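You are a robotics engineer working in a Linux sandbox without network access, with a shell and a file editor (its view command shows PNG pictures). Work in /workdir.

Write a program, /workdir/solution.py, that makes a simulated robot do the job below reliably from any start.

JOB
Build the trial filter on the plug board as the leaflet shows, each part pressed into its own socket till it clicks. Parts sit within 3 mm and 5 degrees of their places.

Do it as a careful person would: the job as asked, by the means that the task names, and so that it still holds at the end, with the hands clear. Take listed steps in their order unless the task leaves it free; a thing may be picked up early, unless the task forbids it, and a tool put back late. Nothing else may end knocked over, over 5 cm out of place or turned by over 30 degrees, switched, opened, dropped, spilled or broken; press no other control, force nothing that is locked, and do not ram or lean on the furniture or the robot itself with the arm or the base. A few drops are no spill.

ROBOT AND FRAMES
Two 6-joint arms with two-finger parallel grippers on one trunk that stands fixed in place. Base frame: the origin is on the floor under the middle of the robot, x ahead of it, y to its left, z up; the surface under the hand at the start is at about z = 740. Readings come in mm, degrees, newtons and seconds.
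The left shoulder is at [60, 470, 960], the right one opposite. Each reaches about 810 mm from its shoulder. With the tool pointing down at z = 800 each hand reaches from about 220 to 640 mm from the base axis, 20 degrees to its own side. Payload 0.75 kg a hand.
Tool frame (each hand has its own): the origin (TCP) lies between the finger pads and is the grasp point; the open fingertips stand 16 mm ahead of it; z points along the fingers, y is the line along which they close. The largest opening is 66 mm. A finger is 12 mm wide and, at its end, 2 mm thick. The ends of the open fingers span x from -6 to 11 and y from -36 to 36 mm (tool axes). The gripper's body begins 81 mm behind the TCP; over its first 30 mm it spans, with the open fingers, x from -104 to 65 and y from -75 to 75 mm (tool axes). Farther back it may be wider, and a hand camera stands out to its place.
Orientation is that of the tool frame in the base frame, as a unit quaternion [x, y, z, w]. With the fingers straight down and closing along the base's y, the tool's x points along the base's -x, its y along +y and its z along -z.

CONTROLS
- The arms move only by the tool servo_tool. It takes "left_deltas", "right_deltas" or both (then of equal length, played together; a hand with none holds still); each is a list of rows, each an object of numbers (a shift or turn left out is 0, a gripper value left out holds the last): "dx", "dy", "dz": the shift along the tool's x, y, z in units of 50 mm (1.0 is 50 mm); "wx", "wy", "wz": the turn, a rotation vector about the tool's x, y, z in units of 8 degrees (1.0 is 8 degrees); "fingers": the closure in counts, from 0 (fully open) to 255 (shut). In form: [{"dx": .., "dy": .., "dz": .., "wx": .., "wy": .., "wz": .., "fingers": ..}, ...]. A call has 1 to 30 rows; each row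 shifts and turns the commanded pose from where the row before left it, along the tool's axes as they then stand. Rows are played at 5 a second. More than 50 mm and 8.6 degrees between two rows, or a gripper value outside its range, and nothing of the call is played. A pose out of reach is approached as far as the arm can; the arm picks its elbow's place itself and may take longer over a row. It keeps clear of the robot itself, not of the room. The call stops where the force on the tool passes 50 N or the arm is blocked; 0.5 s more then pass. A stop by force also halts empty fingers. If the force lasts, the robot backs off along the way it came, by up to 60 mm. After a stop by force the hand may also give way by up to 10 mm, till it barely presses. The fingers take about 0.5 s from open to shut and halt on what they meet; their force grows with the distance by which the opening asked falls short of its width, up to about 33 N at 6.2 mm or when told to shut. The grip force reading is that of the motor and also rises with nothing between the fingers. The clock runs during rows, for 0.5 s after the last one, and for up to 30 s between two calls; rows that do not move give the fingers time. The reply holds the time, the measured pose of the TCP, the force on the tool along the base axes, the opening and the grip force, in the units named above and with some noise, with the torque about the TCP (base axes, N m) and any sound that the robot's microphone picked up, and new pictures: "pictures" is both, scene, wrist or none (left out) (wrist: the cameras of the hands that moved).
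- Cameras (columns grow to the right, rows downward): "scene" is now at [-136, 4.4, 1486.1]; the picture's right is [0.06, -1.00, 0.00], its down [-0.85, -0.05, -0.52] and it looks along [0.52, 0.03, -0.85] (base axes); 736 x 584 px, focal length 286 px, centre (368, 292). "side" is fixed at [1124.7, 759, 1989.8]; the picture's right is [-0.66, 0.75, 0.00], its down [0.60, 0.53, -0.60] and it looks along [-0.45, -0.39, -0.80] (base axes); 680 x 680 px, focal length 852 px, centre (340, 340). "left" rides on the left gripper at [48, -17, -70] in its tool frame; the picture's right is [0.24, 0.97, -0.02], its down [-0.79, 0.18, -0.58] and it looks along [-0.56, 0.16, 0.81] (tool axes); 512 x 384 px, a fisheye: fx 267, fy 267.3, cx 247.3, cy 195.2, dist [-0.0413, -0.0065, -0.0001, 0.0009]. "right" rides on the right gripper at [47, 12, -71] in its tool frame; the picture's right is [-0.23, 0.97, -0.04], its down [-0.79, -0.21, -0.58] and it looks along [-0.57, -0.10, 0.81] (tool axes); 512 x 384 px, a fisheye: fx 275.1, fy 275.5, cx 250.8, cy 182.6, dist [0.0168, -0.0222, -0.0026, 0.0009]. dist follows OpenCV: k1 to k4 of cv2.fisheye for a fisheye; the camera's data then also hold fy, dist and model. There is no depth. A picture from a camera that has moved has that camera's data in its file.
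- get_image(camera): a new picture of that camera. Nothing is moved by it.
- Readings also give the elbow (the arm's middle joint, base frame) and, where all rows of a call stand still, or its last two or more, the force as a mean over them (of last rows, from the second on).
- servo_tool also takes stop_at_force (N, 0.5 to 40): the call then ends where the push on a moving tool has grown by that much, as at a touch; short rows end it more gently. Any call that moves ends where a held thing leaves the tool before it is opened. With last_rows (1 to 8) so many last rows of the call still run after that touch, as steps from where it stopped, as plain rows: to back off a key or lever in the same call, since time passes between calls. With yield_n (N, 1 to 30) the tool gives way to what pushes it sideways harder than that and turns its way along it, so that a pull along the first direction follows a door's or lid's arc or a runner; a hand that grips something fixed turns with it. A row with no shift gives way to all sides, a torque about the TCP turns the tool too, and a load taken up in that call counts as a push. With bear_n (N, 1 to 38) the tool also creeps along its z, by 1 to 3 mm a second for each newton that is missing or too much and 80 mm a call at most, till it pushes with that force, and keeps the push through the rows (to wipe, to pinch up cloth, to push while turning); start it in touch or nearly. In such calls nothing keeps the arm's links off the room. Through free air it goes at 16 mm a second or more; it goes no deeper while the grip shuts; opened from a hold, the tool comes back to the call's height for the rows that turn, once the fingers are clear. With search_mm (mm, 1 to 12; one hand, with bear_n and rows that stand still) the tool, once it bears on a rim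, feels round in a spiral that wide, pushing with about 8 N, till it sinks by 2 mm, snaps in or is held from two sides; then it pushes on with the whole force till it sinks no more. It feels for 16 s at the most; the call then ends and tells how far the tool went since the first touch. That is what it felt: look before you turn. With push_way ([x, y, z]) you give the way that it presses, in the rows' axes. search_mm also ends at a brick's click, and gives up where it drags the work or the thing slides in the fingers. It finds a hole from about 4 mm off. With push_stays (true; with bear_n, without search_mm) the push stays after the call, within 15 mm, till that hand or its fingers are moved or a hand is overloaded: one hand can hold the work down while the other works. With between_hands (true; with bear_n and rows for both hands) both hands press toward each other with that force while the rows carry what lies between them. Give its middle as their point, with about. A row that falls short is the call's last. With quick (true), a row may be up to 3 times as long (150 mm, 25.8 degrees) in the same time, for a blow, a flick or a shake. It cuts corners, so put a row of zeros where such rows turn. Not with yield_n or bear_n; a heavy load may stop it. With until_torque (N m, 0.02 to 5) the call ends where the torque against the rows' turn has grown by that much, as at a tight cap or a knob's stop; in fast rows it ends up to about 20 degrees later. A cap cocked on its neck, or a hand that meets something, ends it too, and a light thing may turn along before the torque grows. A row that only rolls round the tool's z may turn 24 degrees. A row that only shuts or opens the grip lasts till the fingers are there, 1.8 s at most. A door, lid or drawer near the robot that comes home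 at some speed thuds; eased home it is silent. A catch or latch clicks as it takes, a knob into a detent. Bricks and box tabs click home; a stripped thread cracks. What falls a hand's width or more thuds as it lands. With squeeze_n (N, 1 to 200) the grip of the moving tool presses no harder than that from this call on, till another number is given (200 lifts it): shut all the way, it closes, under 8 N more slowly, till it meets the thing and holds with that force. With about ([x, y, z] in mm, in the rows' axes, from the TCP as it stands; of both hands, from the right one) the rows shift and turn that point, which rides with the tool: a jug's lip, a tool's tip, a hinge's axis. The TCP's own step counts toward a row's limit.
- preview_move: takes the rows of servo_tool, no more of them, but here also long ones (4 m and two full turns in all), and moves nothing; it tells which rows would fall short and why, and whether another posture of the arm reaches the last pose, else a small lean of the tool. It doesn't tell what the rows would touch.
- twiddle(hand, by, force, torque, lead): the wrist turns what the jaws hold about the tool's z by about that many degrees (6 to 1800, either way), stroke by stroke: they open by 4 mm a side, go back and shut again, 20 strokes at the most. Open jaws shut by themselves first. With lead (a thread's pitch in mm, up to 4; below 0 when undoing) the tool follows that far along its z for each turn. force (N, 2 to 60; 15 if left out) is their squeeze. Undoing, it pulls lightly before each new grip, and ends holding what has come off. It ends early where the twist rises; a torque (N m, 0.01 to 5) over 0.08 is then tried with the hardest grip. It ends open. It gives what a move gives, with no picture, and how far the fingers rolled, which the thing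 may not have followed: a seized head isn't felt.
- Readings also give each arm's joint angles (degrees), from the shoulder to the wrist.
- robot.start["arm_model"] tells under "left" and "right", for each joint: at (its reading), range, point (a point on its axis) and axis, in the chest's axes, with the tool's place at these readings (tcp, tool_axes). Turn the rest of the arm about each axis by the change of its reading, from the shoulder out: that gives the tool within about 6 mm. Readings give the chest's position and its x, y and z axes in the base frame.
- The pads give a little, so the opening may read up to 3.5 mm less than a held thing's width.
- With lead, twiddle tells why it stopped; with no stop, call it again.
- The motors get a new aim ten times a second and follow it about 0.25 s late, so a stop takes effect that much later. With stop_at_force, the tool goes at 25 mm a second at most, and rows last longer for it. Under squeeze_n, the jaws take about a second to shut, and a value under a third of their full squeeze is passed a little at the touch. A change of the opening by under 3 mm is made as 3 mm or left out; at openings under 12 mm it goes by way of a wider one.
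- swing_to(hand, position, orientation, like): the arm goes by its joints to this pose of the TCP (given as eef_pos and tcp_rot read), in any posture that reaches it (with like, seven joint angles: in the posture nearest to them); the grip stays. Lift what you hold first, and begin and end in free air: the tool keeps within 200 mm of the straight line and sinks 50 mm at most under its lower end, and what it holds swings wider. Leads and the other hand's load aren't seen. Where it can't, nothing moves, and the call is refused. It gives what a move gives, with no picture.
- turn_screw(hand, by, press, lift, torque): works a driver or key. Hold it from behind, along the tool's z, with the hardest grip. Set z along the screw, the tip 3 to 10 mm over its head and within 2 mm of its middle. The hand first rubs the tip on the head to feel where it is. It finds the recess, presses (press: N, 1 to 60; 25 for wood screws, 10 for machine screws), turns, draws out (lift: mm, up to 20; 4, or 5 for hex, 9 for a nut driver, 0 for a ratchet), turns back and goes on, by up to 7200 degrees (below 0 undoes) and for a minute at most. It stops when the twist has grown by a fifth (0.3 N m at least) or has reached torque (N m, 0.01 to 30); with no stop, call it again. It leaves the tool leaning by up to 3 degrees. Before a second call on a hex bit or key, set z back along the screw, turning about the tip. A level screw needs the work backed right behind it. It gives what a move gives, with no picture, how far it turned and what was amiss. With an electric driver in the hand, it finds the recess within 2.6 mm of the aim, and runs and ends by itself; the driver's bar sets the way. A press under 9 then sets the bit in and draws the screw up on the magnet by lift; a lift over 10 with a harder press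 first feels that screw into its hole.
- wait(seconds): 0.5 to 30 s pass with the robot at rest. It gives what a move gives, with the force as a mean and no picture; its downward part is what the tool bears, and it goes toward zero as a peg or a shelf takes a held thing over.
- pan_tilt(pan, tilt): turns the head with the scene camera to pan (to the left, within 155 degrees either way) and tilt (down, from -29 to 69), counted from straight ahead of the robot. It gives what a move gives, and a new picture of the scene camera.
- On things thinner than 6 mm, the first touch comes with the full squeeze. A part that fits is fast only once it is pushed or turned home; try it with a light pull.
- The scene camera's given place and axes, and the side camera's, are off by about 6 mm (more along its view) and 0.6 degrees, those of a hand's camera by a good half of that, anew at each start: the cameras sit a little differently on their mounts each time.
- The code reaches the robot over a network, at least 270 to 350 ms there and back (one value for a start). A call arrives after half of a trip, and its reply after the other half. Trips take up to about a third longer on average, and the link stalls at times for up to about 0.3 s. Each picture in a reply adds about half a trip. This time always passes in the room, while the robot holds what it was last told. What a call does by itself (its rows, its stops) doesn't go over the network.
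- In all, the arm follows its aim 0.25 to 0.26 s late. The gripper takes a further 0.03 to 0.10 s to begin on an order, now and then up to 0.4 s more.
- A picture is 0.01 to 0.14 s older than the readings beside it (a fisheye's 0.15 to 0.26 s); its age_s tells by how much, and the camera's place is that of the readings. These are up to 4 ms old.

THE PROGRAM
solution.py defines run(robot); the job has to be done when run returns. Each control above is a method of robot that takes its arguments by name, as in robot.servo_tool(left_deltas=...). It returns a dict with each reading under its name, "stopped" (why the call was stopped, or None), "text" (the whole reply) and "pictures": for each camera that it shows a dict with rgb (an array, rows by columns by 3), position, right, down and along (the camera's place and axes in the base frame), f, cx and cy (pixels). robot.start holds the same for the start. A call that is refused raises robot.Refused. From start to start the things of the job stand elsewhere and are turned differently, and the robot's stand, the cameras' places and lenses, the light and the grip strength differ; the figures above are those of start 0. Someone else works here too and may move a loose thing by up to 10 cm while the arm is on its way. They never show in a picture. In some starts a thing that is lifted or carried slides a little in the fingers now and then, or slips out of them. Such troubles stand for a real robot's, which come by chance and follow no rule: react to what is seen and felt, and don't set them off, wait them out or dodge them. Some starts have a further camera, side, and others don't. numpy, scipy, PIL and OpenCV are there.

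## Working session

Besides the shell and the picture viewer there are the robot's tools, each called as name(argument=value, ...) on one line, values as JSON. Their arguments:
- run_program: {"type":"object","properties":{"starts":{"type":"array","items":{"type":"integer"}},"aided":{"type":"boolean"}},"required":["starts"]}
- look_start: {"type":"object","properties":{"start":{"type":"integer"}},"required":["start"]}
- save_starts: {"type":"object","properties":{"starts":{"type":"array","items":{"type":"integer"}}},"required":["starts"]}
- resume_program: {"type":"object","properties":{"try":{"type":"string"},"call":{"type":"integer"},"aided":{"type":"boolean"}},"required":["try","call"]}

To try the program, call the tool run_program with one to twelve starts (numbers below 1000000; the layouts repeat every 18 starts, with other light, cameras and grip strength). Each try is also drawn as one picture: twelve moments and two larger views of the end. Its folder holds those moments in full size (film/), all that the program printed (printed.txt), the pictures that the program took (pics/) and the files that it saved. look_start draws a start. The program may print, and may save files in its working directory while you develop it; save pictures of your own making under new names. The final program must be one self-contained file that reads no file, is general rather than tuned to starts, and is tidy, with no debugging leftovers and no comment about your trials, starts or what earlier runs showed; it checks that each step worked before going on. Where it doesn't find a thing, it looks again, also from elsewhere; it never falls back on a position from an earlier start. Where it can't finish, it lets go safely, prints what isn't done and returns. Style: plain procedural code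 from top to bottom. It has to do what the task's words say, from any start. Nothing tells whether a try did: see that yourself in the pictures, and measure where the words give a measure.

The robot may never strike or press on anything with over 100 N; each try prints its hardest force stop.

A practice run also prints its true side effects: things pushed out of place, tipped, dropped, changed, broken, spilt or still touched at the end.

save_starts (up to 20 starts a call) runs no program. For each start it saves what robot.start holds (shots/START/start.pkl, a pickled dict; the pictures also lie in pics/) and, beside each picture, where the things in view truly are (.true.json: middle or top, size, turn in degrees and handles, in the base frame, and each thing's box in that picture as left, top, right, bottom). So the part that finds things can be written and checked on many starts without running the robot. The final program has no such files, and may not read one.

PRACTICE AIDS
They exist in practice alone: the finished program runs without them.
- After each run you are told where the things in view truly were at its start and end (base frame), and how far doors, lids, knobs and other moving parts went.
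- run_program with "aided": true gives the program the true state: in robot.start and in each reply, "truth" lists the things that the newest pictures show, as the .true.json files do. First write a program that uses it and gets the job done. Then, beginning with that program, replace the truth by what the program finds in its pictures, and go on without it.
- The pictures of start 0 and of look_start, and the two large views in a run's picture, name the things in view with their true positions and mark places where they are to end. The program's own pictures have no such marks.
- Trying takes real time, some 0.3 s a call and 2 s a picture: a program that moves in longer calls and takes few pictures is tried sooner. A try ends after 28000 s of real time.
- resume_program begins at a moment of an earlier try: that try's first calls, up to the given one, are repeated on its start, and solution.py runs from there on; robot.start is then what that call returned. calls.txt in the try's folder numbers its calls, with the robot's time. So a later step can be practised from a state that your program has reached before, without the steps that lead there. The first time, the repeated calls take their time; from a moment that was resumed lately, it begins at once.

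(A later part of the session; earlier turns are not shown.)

```bash
cd /workdir && cat src/a_geom.py src/b_kin.py
```

```text
from types import SimpleNamespace

import cv2
import numpy as np
from scipy import ndimage
from scipy.optimize import least_squares
from scipy.spatial.transform import Rotation

HANDS = ("left", "right")
X, Y, Z = np.eye(3)


# ---------------------------------------------------------------- poses (4 x 4, mm)

def unit(v):
    v = np.asarray(v, float)
    return v / np.maximum(np.linalg.norm(v, axis=-1, keepdims=True), 1e-12)


def rotation(vector):
    return cv2.Rodrigues(np.asarray(vector, float))[0]


def turn(axis, degrees):
    return rotation(np.radians(degrees) * np.asarray(axis, float))


def rotation_vector(matrix):
    return Rotation.from_matrix(matrix[:3, :3]).as_rotvec()


def pose(axes=None, place=(0, 0, 0)):
    result = np.eye(4)
    if axes is not None:
        result[:3, :3] = axes
    result[:3, 3] = place
    return result


def inverse(frame):
    return pose(frame[:3, :3].T, -frame[:3, :3].T @ frame[:3, 3])


def apply(frame, points):
    return np.asarray(points, float) @ frame[:3, :3].T + frame[:3, 3]


def shifted(frame, shift):
    return pose(frame[:3, :3], frame[:3, 3] + shift)


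def apart(a, b):
    """Distance (mm) and angle (degrees) between two poses."""
    cosine = (np.sum(a[:3, :3] * b[:3, :3]) - 1) / 2
    return np.linalg.norm(a[:3, 3] - b[:3, 3]), np.degrees(np.arccos(np.clip(cosine, -1, 1)))


def between(a, b, share):
    step = rotation_vector(a[:3, :3].T @ b[:3, :3])
    return pose(a[:3, :3] @ rotation(share * step), a[:3, 3] + share * (b[:3, 3] - a[:3, 3]))


def nudged(frame, step):
    """The pose shifted by step[:3] and turned about its own origin by step[3:] (radians)."""
    return pose(rotation(step[3:]) @ frame[:3, :3], frame[:3, 3] + step[:3])


# ---------------------------------------------------------------- cameras

def camera_pose(picture):
    axes = np.array([picture["right"], picture["down"], picture["along"]], float).T
    left, _, right = np.linalg.svd(axes)
    return pose(left @ right, picture["position"])


def lens_curve(picture, angle):
    k = picture["dist"]
    square = angle * angle
    return angle * (1 + square * (k[0] + square * (k[1] + square * (k[2] + square * k[3]))))


def project(picture, points):
    """Pixels of points that are given in the camera's frame."""
    points = np.asarray(points, float)
    if picture.get("model") == "fisheye":
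        radius = np.maximum(np.hypot(points[..., 0], points[..., 1]), 1e-9)
        scale = lens_curve(picture, np.minimum(np.arctan2(radius, points[..., 2]), 1.45)) / radius
    else:
        scale = 1 / np.maximum(points[..., 2], 1e-3)
    return np.stack([picture["cx"] + picture["f"] * scale * points[..., 0],
                     picture["cy"] + picture.get("fy", picture["f"]) * scale * points[..., 1]], -1)


def rays(picture, pixels):
    """Unit lines of sight of pixels, in the camera's frame."""
    pixels = np.asarray(pixels, float)
    u = (pixels[..., 0] - picture["cx"]) / picture["f"]
    v = (pixels[..., 1] - picture["cy"]) / picture.get("fy", picture["f"])
    if picture.get("model") != "fisheye":
        return unit(np.stack([u, v, np.ones_like(u)], -1))
    radius = np.maximum(np.hypot(u, v), 1e-9)
    angles = np.linspace(0, 1.45, 600)
    angle = np.interp(radius, np.maximum.accumulate(lens_curve(picture, angles)), angles)
    return np.stack([u / radius * np.sin(angle), v / radius * np.sin(angle), np.cos(angle)], -1)


def on_level(picture, camera, pixels, height):
    """Where the pixels' lines of sight meet a level plane."""
    ways = rays(picture, pixels) @ camera[:3, :3].T
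    return camera[:3, 3] + ways * ((height - camera[2, 3]) / np.minimum(ways[..., 2:], -1e-3))


def sample(image, pixels, outside=0):
    """The image's values at any array of pixels."""
    flat = np.asarray(pixels, np.float32).reshape(-1, 2)
    count = len(flat)
    flat = np.concatenate([flat, np.zeros((-count % 512 or 512, 2), np.float32)]).reshape(-1, 512, 2)
    values = cv2.remap(image, flat, None, cv2.INTER_LINEAR, borderValue=(outside,) * 4)
    return values.reshape((-1,) + image.shape[2:])[:count].reshape(np.shape(pixels)[:-1] + image.shape[2:])


def in_view(picture, pixels, margin=4):
    height, width = picture["rgb"].shape[:2]
    u, v = pixels[..., 0], pixels[..., 1]
    inside = (u > margin) & (u < width - 1 - margin) & (v > margin) & (v < height - 1 - margin)
    if picture.get("model") == "fisheye":
        inside &= np.hypot(u - picture["cx"], v - picture["cy"]) < 0.5 * width - margin
    return inside


def fit_pose(misses, start, prior, weight, spread, rounds=4):
    """The pose near a prior that makes misses(pose) small, outliers aside; and its information matrix."""
    frame = start
    steps = np.diag([0.05] * 3 + [0.0005] * 3)
    for _ in range(rounds):
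        miss = misses(frame)
        slope = np.array([(misses(nudged(frame, step)) - miss) / step.sum() for step in steps]).T
        trust = 1 / (1 + (miss / (2 * spread)) ** 2) ** 2 / spread ** 2
        known = slope.T @ (slope * trust[:, None])
        frame = nudged(frame, -np.linalg.solve(known + weight, slope.T @ (miss * trust) + weight @ offset(frame, prior)))
    return frame, known


def offset(frame, reference):
    """The step that nudges the reference onto the pose."""
    return np.r_[frame[:3, 3] - reference[:3, 3], cv2.Rodrigues(frame[:3, :3] @ reference[:3, :3].T)[0].ravel()]


def doubt(millimetres, degrees, axes=np.eye(3)):
    """The information matrix of a pose that is this uncertain along and about these axes."""
    both = np.kron(np.eye(2), axes)
    return both @ np.diag(1 / np.r_[np.ones(3) * millimetres, np.ones(3) * np.radians(degrees)] ** 2) @ both.T


# ---------------------------------------------------------------- the arms' geometry

UPPER_ARM = np.array([59.55, 0, 300.0])
FOREARM = 300.0
HAND_LENGTH = 199.7
# By how many degrees each joint trails its aim: per N m of weight, by friction, and by friction per N m.
DRAG = np.array([[0, 0.15, 0], [0.1, 0.45, 0.06], [0.1, 0.35, 0.03], [0.1, 0.1, 0], [0.1, 0.2, 0], [0, 0.25, 0]])
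DRAG_DOUBT = np.array([[0, 0.1, 0], [0.15, 0.25, 0.05], [0.15, 0.2, 0.04], [0.3, 0.1, 0], [0.5, 0.15, 0], [0, 0.15, 0]])


def roll(angle):
    c, s = np.cos(angle), np.sin(angle)
    return np.array([[c, -s, 0], [s, c, 0], [0, 0, 1]])


def pitch(angle):
    c, s = np.cos(angle), np.sin(angle)
    return np.array([[c, 0, s], [0, 1, 0], [-s, 0, c]])


def chain(arm, joints):
    """The tool's pose, and a point and the axis of each joint, at these angles (radians)."""
    side, shoulder = arm.side, arm.shoulder
    waist = roll(side * joints[0])
    elbow = shoulder + waist @ pitch(joints[1]) @ UPPER_ARM
    forearm = waist @ pitch(joints[1] + joints[2]) @ roll(side * joints[3])
    wrist = elbow + FOREARM * forearm[:, 2]
    hand = forearm @ pitch(joints[4]) @ roll(side * joints[5])
    points = np.array([shoulder, shoulder, elbow, wrist, wrist, wrist])
    axes = np.array([side * Z, waist[:, 1], waist[:, 1], side * forearm[:, 2], forearm[:, 1], side * hand[:, 2]])
    return pose(hand, wrist + HAND_LENGTH * hand[:, 2]), points, axes


def forward(arm, joints):
    return chain(arm, joints)[0]


def stretch(arm, tool):
    """The wrist's distance from the shoulder."""
    return np.linalg.norm(tool[:3, 3] - HAND_LENGTH * tool[:3, 2] - arm.shoulder)


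def backward(arm, tool, near=None):
    """Joint angles for a pose of the tool: elbow up, and the wrist bent downward or as at near."""
    wrist = tool[:3, 3] - HAND_LENGTH * tool[:3, 2] - arm.shoulder
    upper, crook = np.linalg.norm(UPPER_ARM), np.arctan2(UPPER_ARM[0], UPPER_ARM[2])
    span = np.clip(np.linalg.norm(wrist), 20, upper + FOREARM - 1e-6)
    heading = np.arctan2(wrist[1], wrist[0])
    lean = (np.arctan2(np.hypot(wrist[0], wrist[1]), wrist[2]) - crook
            - np.arccos((upper ** 2 + span ** 2 - FOREARM ** 2) / (2 * upper * span)))
    bend = crook + np.arccos((span ** 2 - upper ** 2 - FOREARM ** 2) / (2 * upper * FOREARM))
    rest = (roll(heading) @ pitch(lean + bend)).T @ tool[:3, :3]
    choices = []
    for way in (1,) if near is None else (1, -1):
        twist = np.arctan2(way * rest[1, 2], way * rest[0, 2])
        nod = way * np.arccos(np.clip(rest[2, 2], -1, 1))
        last = (roll(twist) @ pitch(nod)).T @ rest
        spin = np.arctan2(last[1, 0], last[0, 0])
        choices.append(np.array([arm.side * heading, lean, bend, arm.side * twist, nod, arm.side * spin]))
    return choices[0] if near is None else min(choices, key=lambda joints: np.abs(joints - near).sum())


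def read_tool(reply, name):
    return pose(Rotation.from_quat(reply[name + "_tcp_rot"]).as_matrix(), reply[name + "_eef_pos"])


def new_arm(start, name):
    """An arm: base maps its readings to the board's frame, zero holds its joints' offsets."""
    model = start["arm_model"][name]
    shoulder = np.array(start["chest position"]) + np.array(model["point"][1]) @ np.array(start["chest axes"])
    arm = SimpleNamespace(name=name, side=np.sign(model["axis"][0][2]), shoulder=shoulder,
                          base=np.eye(4), zero=np.zeros(6), views=[], gap=start[name + "_finger_gap"],
                          lens=start["pictures"][name], part=None, adrift=True, ways=np.zeros(6),
                          drag=DRAG.copy(), drag_scatter=np.array([np.diag(row ** 2) for row in DRAG_DOUBT]))
    tool = read_tool(start, name)
    arm.joints = arm.aim = arm.goal = backward(arm, tool)
    arm.mount = arm.stated_mount = inverse(tool) @ camera_pose(arm.lens)
    arm.stated_base = arm.base
    return arm


def tool_at(arm, joints=None):
    """The tool's true pose in the board's frame, at these readings or the latest ones."""
    return arm.base @ forward(arm, (arm.joints if joints is None else joints) + arm.zero)


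def joints_for(arm, tool):
    return backward(arm, inverse(arm.base) @ tool) - arm.zero


def levers(points, axes, place):
    """How a frame at a place shifts and turns for turns about these axes (6 x n)."""
    return np.hstack([np.cross(axes, place - points), axes]).T


def joint_levers(arm, joints, place):
    _, points, axes = chain(arm, joints + arm.zero)
    return levers(apply(arm.base, points), axes @ arm.base[:3, :3].T, place)


def calibrate(arm, rounds):
    """Fits the arm's base, its joints' offsets and its camera's mount to all its views of the board."""
    prior = 1 / np.r_[15, 15, 15, np.radians([0.4, 0.4, 3]),
                      np.radians([0.01, 0.5, 0.5, 2.5, 2.5, 4]), 3, 3, 3, np.radians([0.4, 0.4, 0.4])] ** 2
    for _ in range(rounds):
        hub = pose(place=arm.shoulder)
        known = np.diag(prior)
        pull = -prior * np.r_[offset(arm.base @ hub, arm.stated_base @ hub), arm.zero,
                              offset(arm.mount, arm.stated_mount)]
        for joints, seen, scatter in arm.views:
            tool = tool_at(arm, joints)
            camera = tool @ arm.mount
            by_joints = joint_levers(arm, joints, camera[:3, 3])
            slope = np.hstack([np.eye(6, 3), levers(apply(arm.base, arm.shoulder), np.eye(3), camera[:3, 3]),
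                               by_joints, np.kron(np.eye(2), tool[:3, :3])])
            weight = np.linalg.inv(scatter + by_joints @ by_joints.T * np.radians(0.035) ** 2)
            miss = offset(seen, camera)
            if len(arm.views) > 7:
                weight = weight / (1 + miss @ weight @ miss / 30)
            known += slope.T @ weight @ slope
            pull += slope.T @ weight @ miss
        step = np.linalg.solve(known, pull)
        arm.base = nudged(arm.base @ hub, step[:6]) @ inverse(hub)
        arm.zero = arm.zero + step[6:12]
        arm.mount = nudged(arm.mount, step[12:])
    arm.unsure = np.linalg.inv(known)
```

```bash
cd /workdir && cat src/c_board.py src/f_move.py src/d_parts.py
```

```text
# ---------------------------------------------------------------- the plug board

# Board frame: x to the reader's right, y away from the reader, z up from the printed face.
BOARD_BOX = (-225.0, 225.0, -137.0, 97.0)
# The leaflet's step, the part, and the socket's x, y and turn.
SOCKETS = [
    (2, "fuse", -180, 66, 0), (2, "large choke", -60, 66, 0),
    (2, "small choke", 60, 66, 0), (2, "line link", 180, 66, 0),
    (2, "neutral link", -180, -66, 0), (2, "large choke", -60, -66, 0),
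    (2, "small choke", 60, -66, 0), (2, "neutral link", 180, -66, 0),
    (3, "earth link", -180, -112, 0), (3, "ferrite", -60, -112, 0),
    (3, "earth link", 60, -112, 0), (3, "earth link", 180, -112, 0),
    (3, "varistor", -144, 0, 90), (3, "resistor", -96, 0, 90),
    (3, "film capacitor", -24, 0, 90), (3, "film capacitor", 96, 0, 90),
    (3, "4.7 nF capacitor", 24, 22, 90), (3, "4.7 nF capacitor", 24, -22, 90),
    (3, "1 nF capacitor", 144, 22, 90), (3, "1 nF capacitor", 144, -22, 90),
]
SEATS = [pose(turn(Z, angle), (x, y, 0)) for _, _, x, y, angle in SOCKETS]
PIN_OFFSET = 9.5
PAD_HALF = 14.5
HOLES = np.concatenate([apply(seat, [(-PIN_OFFSET, 0, 0), (PIN_OFFSET, 0, 0)]) for seat in SEATS])
# The printed wires, from end to end.
WIRES = np.array(
    [(x + 17, y, x + 103, y) for x in (-180, -60, 60) for y in (66, -66, -112)]
    + [(x, y, x + 8, y) for x in (-205, 197) for y in (66, -66, -112)]
    + [(x, a, x, b) for x in (-144, -96, -24, 96) for a, b in ((17, 63), (-63, -26))]
    + [(x, a, x, b) for x in (24, 144) for a, b in ((48, 63), (-63, -48))]
    + [(x, -109, x, -2) for x in (2, 122)] + [(x + 2, 0, x + 19, 0) for x in (2, 122)], float)


def board_print():
    """The board's print in shades of grey, a pixel to a millimetre, with the origin in the middle."""
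    image = np.full((1600, 2400), 0.45, np.float32)

    def pixel(x, y):
        return int(1200 + 4 * x), int(800 + 4 * y)

    cv2.rectangle(image, pixel(*BOARD_BOX[::2]), pixel(*BOARD_BOX[1::2]), 1.0, -1)
    for wire in WIRES:
        cv2.line(image, pixel(*wire[:2]), pixel(*wire[2:]), 0.3, 7)
    for x, y, _ in (seat[:3, 3] for seat in SEATS):
        cv2.rectangle(image, pixel(x - PAD_HALF, y - PAD_HALF), pixel(x + PAD_HALF, y + PAD_HALF), 0.75, -1)
    for x, y, _ in HOLES:
        cv2.circle(image, pixel(x, y), 12, 0.2, -1)
    return cv2.resize(image, None, fx=0.25, fy=0.25, interpolation=cv2.INTER_AREA)


BOARD_PRINT = board_print()


def level_grid(box, step, height=0.0):
    """Points of a level grid; rows run along y and columns along x."""
    x, y = np.meshgrid(np.arange(box[0], box[1], step), np.arange(box[2], box[3], step))
    return np.stack([x, y, np.full(x.shape, height)], -1)


def band_pass(image, fine, coarse):
    return cv2.GaussianBlur(image, (0, 0), fine) - cv2.GaussianBlur(image, (0, 0), coarse)


def shade(picture):
    return np.log(picture["rgb"].astype(np.float32).mean(2) + 25)


def find_board(picture, height):
    """The board's rough pose in the base frame from a far picture, and how well it matches."""
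    step = 3.0
    grid = level_grid((0, 950, -750, 750), step, height)
    view = sample(shade(picture), project(picture, apply(inverse(camera_pose(picture)), grid)), 4.0)
    view = np.clip(band_pass(view, 0.7, 6), -0.15, 0.15)
    patch = level_grid((-270, 271, -270, 271), step)
    soft = cv2.GaussianBlur(BOARD_PRINT, (0, 0), 1.5)
    best = (-1, None)
    for angle in np.arange(-180, 180, 1.5):
        local = patch @ turn(Z, angle)
        wanted = np.clip(band_pass(np.log(sample(soft, local[..., :2] + (300, 200), 0.45)), 0.7, 6), -0.15, 0.15)
        _, score, _, (column, row) = cv2.minMaxLoc(cv2.matchTemplate(view, wanted, cv2.TM_CCORR))
        score /= np.sum(wanted ** 2)
        if score > best[0]:
            best = (score, pose(turn(Z, angle), grid[row + len(patch) // 2, column + len(patch) // 2]))
    return best[1], best[0]


def board_stripes():
    """Dark stripes of the print: their middles, the ways across them, and their widths."""
    stripes = []
    for wire in WIRES:
        a, b = np.r_[wire[:2], 0], np.r_[wire[2:], 0]
        for middle in np.linspace(a, b, int(np.linalg.norm(b - a) / 9) + 3)[1:-1]:
            stripes.append([*middle, *np.cross(unit(b - a), Z), 1.8])
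    for hole in HOLES:
        stripes += [[*hole, *unit(way), 4.0] for way in (X, Y, X + Y, X - Y)]
    for seat in SEATS:
        stripes.append([*seat[:3, 3], *seat[:3, 1], 2 * PAD_HALF])
        stripes += [[*apply(seat, (0, y, 0)), *seat[:3, 0], 2 * PAD_HALF] for y in (-11, 11)]
    stripes = np.array(stripes)
    return stripes[:, :3], stripes[:, 3:6], stripes[:, 6]


STRIPES = board_stripes()


def match_stripes(picture, grey, camera, reach):
    """Finds the stripes within reach (pixels) of where this camera pose expects them."""
    middle, across, width = STRIPES
    view = inverse(camera)
    pixel = project(picture, apply(view, middle))
    lengthwise = unit(project(picture, apply(view, middle + np.cross(across, Z))) - pixel)
    normal = lengthwise[:, ::-1] * (1, -1)
    scale = np.abs(np.sum((project(picture, apply(view, middle + across)) - pixel) * normal, 1))
    keep = in_view(picture, pixel, 6) & (scale > 0.3)
    middle, across, width, normal, scale, lengthwise = (
        values[keep] for values in (middle, across, width, normal, scale, lengthwise))
    shifts = np.arange(-reach, reach + 0.1, 0.5)
    half = np.maximum(width * scale / 2, 1.3)

    def profile(extra):
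        lengths = (shifts + extra[:, None]) / scale[:, None]
        pixels = project(picture, apply(view, middle[:, None] + lengths[..., None] * across[:, None]))
        return sum(sample(grey, pixels + k * lengthwise[:, None], 3.0) for k in (-1, 0, 1)) / 3

    falling = profile(-half - 1.3) - profile(-half + 1.3)
    rising = profile(half + 1.3) - profile(half - 1.3)
    strength = np.sqrt(np.maximum(falling, 0) * np.maximum(rising, 0))
    shift, peak, index = peaks(strength, shifts)
    rows = np.arange(len(index))
    even = np.abs(falling - rising)[rows, index] < 0.7 * peak
    found = (peak > 0.05) & even & (np.abs(shift) < reach - 0.4)
    seen = project(picture, apply(view, middle + (shift / scale)[:, None] * across))
    return middle[found], seen[found], normal[found]


def peaks(curves, shifts):
    """Where each row peaks, between the samples; its height; and the nearest sample."""
    index = np.clip(curves.argmax(1), 1, len(shifts) - 2)
    a, b, c = (curves[np.arange(len(index)), index + k] for k in (-1, 0, 1))
    fine = np.clip(0.5 * (c - a) / np.maximum(2 * b - a - c, 1e-9), -1, 1)
    return shifts[index] + fine * (shifts[1] - shifts[0]), b, index


def rough_cameras(picture, grey, camera):
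    """Camera poses round the given one under which the board's print matches best."""
    step, reach = 2.0, 22
    soft = cv2.GaussianBlur(BOARD_PRINT, (0, 0), 1)
    wanted = np.log(sample(soft, level_grid((-240, 240, -152, 112), step)[..., :2] + (300, 200)))
    wanted = np.clip(band_pass(wanted, 1.2, 5), -0.12, 0.12)
    grid = level_grid(np.array([-240, 240, -152, 112]) + step * reach * np.array([-1, 1, -1, 1]), step)
    found = []
    for rise in (-16, 0, 16):
        for lean in [np.zeros(3)] + [sign * axis for axis in (X, Y, Z, X + Y, X - Y) for sign in (1, -1)]:
            trial = nudged(camera, np.r_[0, 0, rise, np.radians(3) * lean])
            pixels = project(picture, apply(inverse(trial), grid))
            view = np.clip(band_pass(sample(grey, pixels), 1.2, 5), -0.12, 0.12)
            view *= cv2.erode(in_view(picture, pixels).astype(np.uint8), np.ones((15, 15)))
            _, score, _, corner = cv2.minMaxLoc(cv2.matchTemplate(view, wanted, cv2.TM_CCORR))
            found.append((score, shifted(trial, np.r_[step * (reach - np.array(corner)), 0])))
    return [trial for _, trial in sorted(found, key=lambda item: -item[0])[:4]]


def camera_over_board(picture, guess, rough=False):
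    """The camera's pose in the board's frame, its information matrix and the count of matches."""
    grey = shade(picture)
    best = (guess, np.zeros((6, 6)), 0)
    for camera in rough_cameras(picture, grey, guess) if rough else [guess]:
        for reach, spread in ((12, 3), (8, 1.5), (5, 0.8), (3, 0.4), (3, 0.25)):
            points, seen, normal = match_stripes(picture, grey, camera, reach)

            def misses(trial):
                return np.sum((project(picture, apply(inverse(trial), points)) - seen) * normal, 1)

            camera, known = fit_pose(misses, camera, guess, doubt(15, 3) if rough else doubt(3, 0.8), spread)
        count = np.sum(np.abs(misses(camera)) < 0.45)
        if count > max(best[2], 24, 0.62 * len(points)):
            best = (camera, known, count)
    return best


# ---------------------------------------------------------------- moving soft joints exactly

def weight_torques(arm, joints):
    """The torques (N m) that the arm's own weight puts on its joints."""
    tool, points, axes = chain(arm, joints)
    torques = np.zeros(6)
    for newtons, middle, count in ((7.7, 0.32 * points[1] + 0.68 * points[2], 2),
                                   (7.2, 0.38 * points[2] + 0.62 * points[3], 3),
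                                   (6.9, apply(tool, (-20, 0, -100)), 6)):
        lever = middle - points[:count]
        torques[:count] += newtons / 1000 * (axes[:count, 1] * lever[:, 0] - axes[:count, 0] * lever[:, 1])
    return torques


def drag_terms(arm, joints, ways):
    torques = weight_torques(arm, joints)
    return np.stack([-torques, ways, ways * np.abs(torques)], 1)


def lead(arm, joints, ways):
    """How far the aim must lie ahead of joints that turn these ways (0: at rest, with no pull)."""
    return np.radians(np.sum(drag_terms(arm, joints, ways) * arm.drag, 1))


def learn_drag(arm, which):
    terms = drag_terms(arm, arm.joints, arm.ways)
    surprise = np.degrees(arm.aim - arm.joints - lead(arm, arm.joints, arm.ways))
    for joint in np.flatnonzero(which):
        spread = arm.drag_scatter[joint] @ terms[joint]
        variance = terms[joint] @ spread + 0.2 ** 2
        if surprise[joint] ** 2 < 16 * variance:
            arm.drag[joint] += spread * surprise[joint] / variance
            arm.drag_scatter[joint] -= 0.7 * np.outer(spread, spread) / variance


def take_readings(job, reply):
    for arm in job.arms:
        angles = np.radians(np.delete(reply[arm.name + "_joint angles"], 2))
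        arm.joints = angles
        for _ in range(2):
            tool, points, axes = chain(arm, arm.joints)
            scale = np.array([8, 8, 8, 900, 900, 900])
            slope = np.vstack([scale[:, None] * levers(points, axes, tool[:3, 3]), 1200 * np.eye(6)])
            miss = np.r_[scale * offset(read_tool(reply, arm.name), tool), 1200 * (angles - arm.joints)]
            arm.joints = arm.joints + np.linalg.lstsq(slope, miss, rcond=None)[0]
        arm.gap = reply[arm.name + "_finger_gap"]
        arm.force = arm.base[:3, :3] @ reply[arm.name + "_ft_force"]
    return reply


def servo_row(before, after):
    step = inverse(before) @ after
    values = np.r_[step[:3, 3] / 50, np.degrees(rotation_vector(step)) / 8]
    return dict(zip(("dx", "dy", "dz", "wx", "wy", "wz"), np.where(np.abs(values) > 1e-9, values, 0).tolist()))


def play(job, arm, aims, gap=None, **options):
    """Gives the joints one aim after another, five a second, and the fingers an opening."""
    for first in range(0, len(aims), 30):
        batch = aims[first:first + 30]
        tools = [forward(arm, joints) for joints in [arm.aim, *batch]]
        rows = [servo_row(a, b) for a, b in zip(tools, tools[1:])]
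        if gap is not None:
            rows[0]["fingers"] = int(np.clip(round(255 * (1 - gap / 66)), 0, 255))
        if np.any(np.array([apart(a, b) for a, b in zip(tools, tools[1:])]) > (48, 8.2)):
            options = dict(options, quick=True)
        reply = take_readings(job, job.robot.servo_tool(**{arm.name + "_deltas": rows}, **options))
        arm.aim = batch[-1]
        if reply["stopped"]:
            say("STOPPED", reply["stopped"])
            arm.aim = arm.goal = arm.joints
            arm.adrift = True
            break
    return reply


def pin_aim(job, arm):
    """Gives the arm an aim that is known exactly, which it isn't at the start or after a stop."""
    aim = arm.joints + lead(arm, arm.joints, np.zeros(6))
    tool = forward(arm, aim)
    try:
        reply = job.robot.swing_to(hand=arm.name, position=tool[:3, 3].tolist(),
                                   orientation=Rotation.from_matrix(tool[:3, :3]).as_quat().tolist(),
                                   like=np.insert(np.degrees(aim), 2, 0).tolist())
    except job.robot.Refused:
        say("pin refused")
        return
    take_readings(job, reply)
    arm.aim, arm.goal, arm.adrift = aim, arm.joints, False


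def pace(arm, path, stride):
    """Spreads rows along a path of joint angles, at most a stride (mm) apart, gently at both ends."""
    fine = np.concatenate([path[:1]] + [np.linspace(a, b, int(np.abs(b - a).max() / 0.08) + 2)[1:]
                                        for a, b in zip(path, path[1:])])
    tools = [forward(arm, joints) for joints in fine]
    lengths = np.array([apart(a, b) for a, b in zip(tools, tools[1:])]) * (1, 4.2)
    lengths = np.maximum(lengths.max(1), 3 * np.degrees(np.abs(np.diff(fine, axis=0)).max(1)))
    marks = np.r_[0, np.cumsum(lengths + 1e-9)]
    count = 0
    while True:
        count += 1
        index = np.arange(count)
        steps = np.minimum(stride, np.minimum(15 + 25 * index, 2 + 7 * (count - 1 - index) ** 1.6))
        if steps.sum() >= marks[-1]:
            break
    wanted = np.cumsum(steps) * marks[-1] / steps.sum()
    return list(np.stack([np.interp(wanted, marks, column) for column in fine.T], 1))


def follow(job, arm, path, stride=70, rest=1, free=True, **options):
    """Takes the joints through these angles, aiming ahead of them by their sag and friction."""
    aims, turned, anchor = [], np.zeros(6), arm.joints
    for joints in pace(arm, [arm.joints, *path], stride):
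        moves = np.abs(joints - anchor) > np.radians(0.07)
        ways = np.where(moves, np.sign(joints - anchor), arm.ways)
        turned = np.where(ways == arm.ways, turned, 0) + moves * np.abs(joints - anchor)
        anchor, arm.ways = np.where(moves, joints, anchor), ways
        aims.append(joints + lead(arm, joints, ways))
    arm.goal = path[-1]
    reply = play(job, arm, aims + aims[-1:] * rest, **options)
    if free and rest and not arm.adrift:
        learn_drag(arm, turned > np.radians(0.8))
    return reply


def line_to(arm, tool, start=None):
    """Joint angles along the straight line to a pose of the tool."""
    start = tool_at(arm) if start is None else start
    distance, angle = apart(start, tool)
    count = int(max(distance / 12, angle / 5)) + 1
    return [joints_for(arm, between(start, tool, (k + 1) / count)) for k in range(count)]


def miss_of(arm, tool, point):
    """How far a point that rides with the tool is from where this pose would put it."""
    return apply(tool_at(arm), point) - apply(tool, point)


def settle(job, arm, tool, limits, axes=np.eye(3), point=(0, 0, 12), tries=7):
    """Corrects the aim till a point of the tool is within limits (mm, along these axes) of its place."""
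    goal = arm.goal = joints_for(arm, tool)
    for _ in range(tries):
        miss = miss_of(arm, tool, point) @ axes
        say("   settle", miss, np.degrees(arm.joints - goal) * 10)
        if np.linalg.norm(miss / limits) < 1 and apart(tool_at(arm), tool)[1] < 1.5:
            return True
        short = goal - arm.joints
        short *= np.abs(short) > np.radians([0.05, 0.1, 0.1, 0.15, 0.12, 0.4])
        ways = np.where(short != 0, np.sign(short), arm.ways)
        aim = np.where(ways == arm.ways, arm.aim + 0.8 * short, goal + lead(arm, goal, 0.85 * ways))
        arm.ways = ways
        if play(job, arm, [0.15 * arm.aim + 0.85 * aim, aim])["stopped"]:
            return False
    return np.linalg.norm(miss_of(arm, tool, point) @ axes / limits) < 1.6


def relax(job, arm, rows=1, **options):
    """Aims at where the arm is, so that it neither pushes nor pulls."""
    arm.ways, arm.goal = np.zeros(6), arm.joints
    aim = arm.joints + lead(arm, arm.joints, arm.ways)
    return play(job, arm, pace(arm, [arm.aim, aim], 40) + [aim] * (rows - 1), **options)


def snap(job, arm, reply=None):
    """A picture of the hand's camera with its true pose; the board in it improves the arm's model."""
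    picture = (reply or job.robot.get_image(camera=arm.name))["pictures"][arm.name]
    camera, known, count = camera_over_board(picture, tool_at(arm) @ arm.mount, rough=len(arm.views) < 5)
    say("   snap", arm.name, picture["call"], count, offset(camera, tool_at(arm) @ arm.mount) * [1, 1, 1, 57, 57, 57])
    if count:
        scatter = np.linalg.inv(known + doubt(30, 10)) + np.linalg.inv(doubt(0.1, 0.03))
        arm.views.append((arm.joints, camera, scatter))
        calibrate(arm, 3 if len(arm.views) < 12 else 1)
    reckoned = tool_at(arm) @ arm.mount
    picture["pose"] = nudged(reckoned, np.linalg.solve(known + doubt(0.5, 0.12), known @ offset(camera, reckoned)))
    picture["tool"] = picture["pose"] @ inverse(arm.mount)
    picture["gap"], picture["matches"] = arm.gap, count
    note("snap", hand=arm.name, pose=picture["pose"], tool=picture["tool"], gap=arm.gap, matches=count, tools=[tool_at(a) for a in job.arms], gaps=[a.gap for a in job.arms])
    return picture


# ---------------------------------------------------------------- the shapes of parts and fingers

TABLE = -25.0
WIDTH, THICKNESS, PIN_LENGTH = 34.0, 17.0, 15.0


def block(x, y, z):
    """The corners of a box with these spans."""
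    return np.array([(a, b, c) for a in x for b in y for c in z], float)


def disc(diameter, thickness, top):
    angles = np.arange(16) * np.pi / 8
    return np.array([(diameter / 2 * np.sin(a), y, top - diameter / 2 * (1 - np.cos(a)))
                     for a in angles for y in (-thickness / 2, thickness / 2)])


def rod(diameter, length, top):
    return disc(diameter, length, top)[:, [1, 0, 2]]


# Part frame: the origin between the pins on the plug's underside, x through the pins, z up.
# For each kind, the height of its plug and the component on top of it.
SHAPES = {
    "fuse": (18, rod(5.5, 20, 25)), "resistor": (18, rod(6, 18, 25)), "ferrite": (18, rod(10, 24.5, 30)),
    "large choke": (18, disc(30, 11, 48.5)), "small choke": (18, disc(21.5, 8, 40)),
    "varistor": (18, disc(20, 4, 40)), "film capacitor": (18, block((-13, 13), (-5, 5), (18, 37))),
    "4.7 nF capacitor": (18, disc(14, 4, 34)), "1 nF capacitor": (18, disc(10, 4, 30)),
    "line link": (28, None), "neutral link": (28, None), "earth link": (28, None),
}
PINS = [block((x - 1.7, x + 1.7), (-1.5, 1.5), (-PIN_LENGTH, 0)) for x in (-PIN_OFFSET, PIN_OFFSET)]


def plug(kind, grown=0.0):
    x, y = WIDTH / 2 + grown, THICKNESS / 2 + grown
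    return block((-x, x), (-y, y), (-grown, SHAPES[kind][0] + grown))


def top_of(kind):
    height, component = SHAPES[kind]
    return height if component is None else component[:, 2].max()


def fingers(gap, grown=0.0):
    """The two fingers as convex solids in the tool's frame."""
    one = np.concatenate([block((1 - x - grown, 1 + x + grown), (gap / 2, gap / 2 + y + grown), (z,))
                          for z, x, y in ((16 + grown, 4, 2.5), (-50, 22, 28), (-75, 22, 28))])
    return [one, one * (1, -1, 1)]


def silhouette(picture, view, solid):
    """The pixels round a convex solid, in order."""
    points = apply(view, solid)
    ahead = unit(points.mean(0))
    across = unit(np.cross(ahead, X + 0.1 * Y))
    flat = points @ np.array([across, np.cross(ahead, across)]).T / np.maximum(points @ ahead, 0.1)[:, None]
    ring = points[cv2.convexHull(flat.astype(np.float32), returnPoints=False).ravel()]
    fine = np.linspace(ring, np.roll(ring, -1, 0), 8, endpoint=False, axis=1)
    return project(picture, fine.reshape(-1, 3))


def covered(picture, view, solids):
    """Which pixels show these convex solids."""
    mask = np.zeros(picture["rgb"].shape[:2], np.uint8)
    for solid in solids:
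        if apply(view, solid)[:, 2].max() > 0:
            cv2.fillPoly(mask, [np.round(8 * silhouette(picture, view, solid)).astype(np.int32)], 1, shift=3)
    return mask > 0


def clear_view(picture):
    """Which pixels of a hand's picture show something other than its own fingers."""
    height, width = picture["rgb"].shape[:2]
    pixels = np.stack(np.meshgrid(np.arange(width), np.arange(height)), -1)
    own = covered(picture, inverse(picture["pose"]) @ picture["tool"], fingers(max(picture["gap"], 42), 2))
    return (in_view(picture, pixels, 1) & ~own).astype(np.float32)
```

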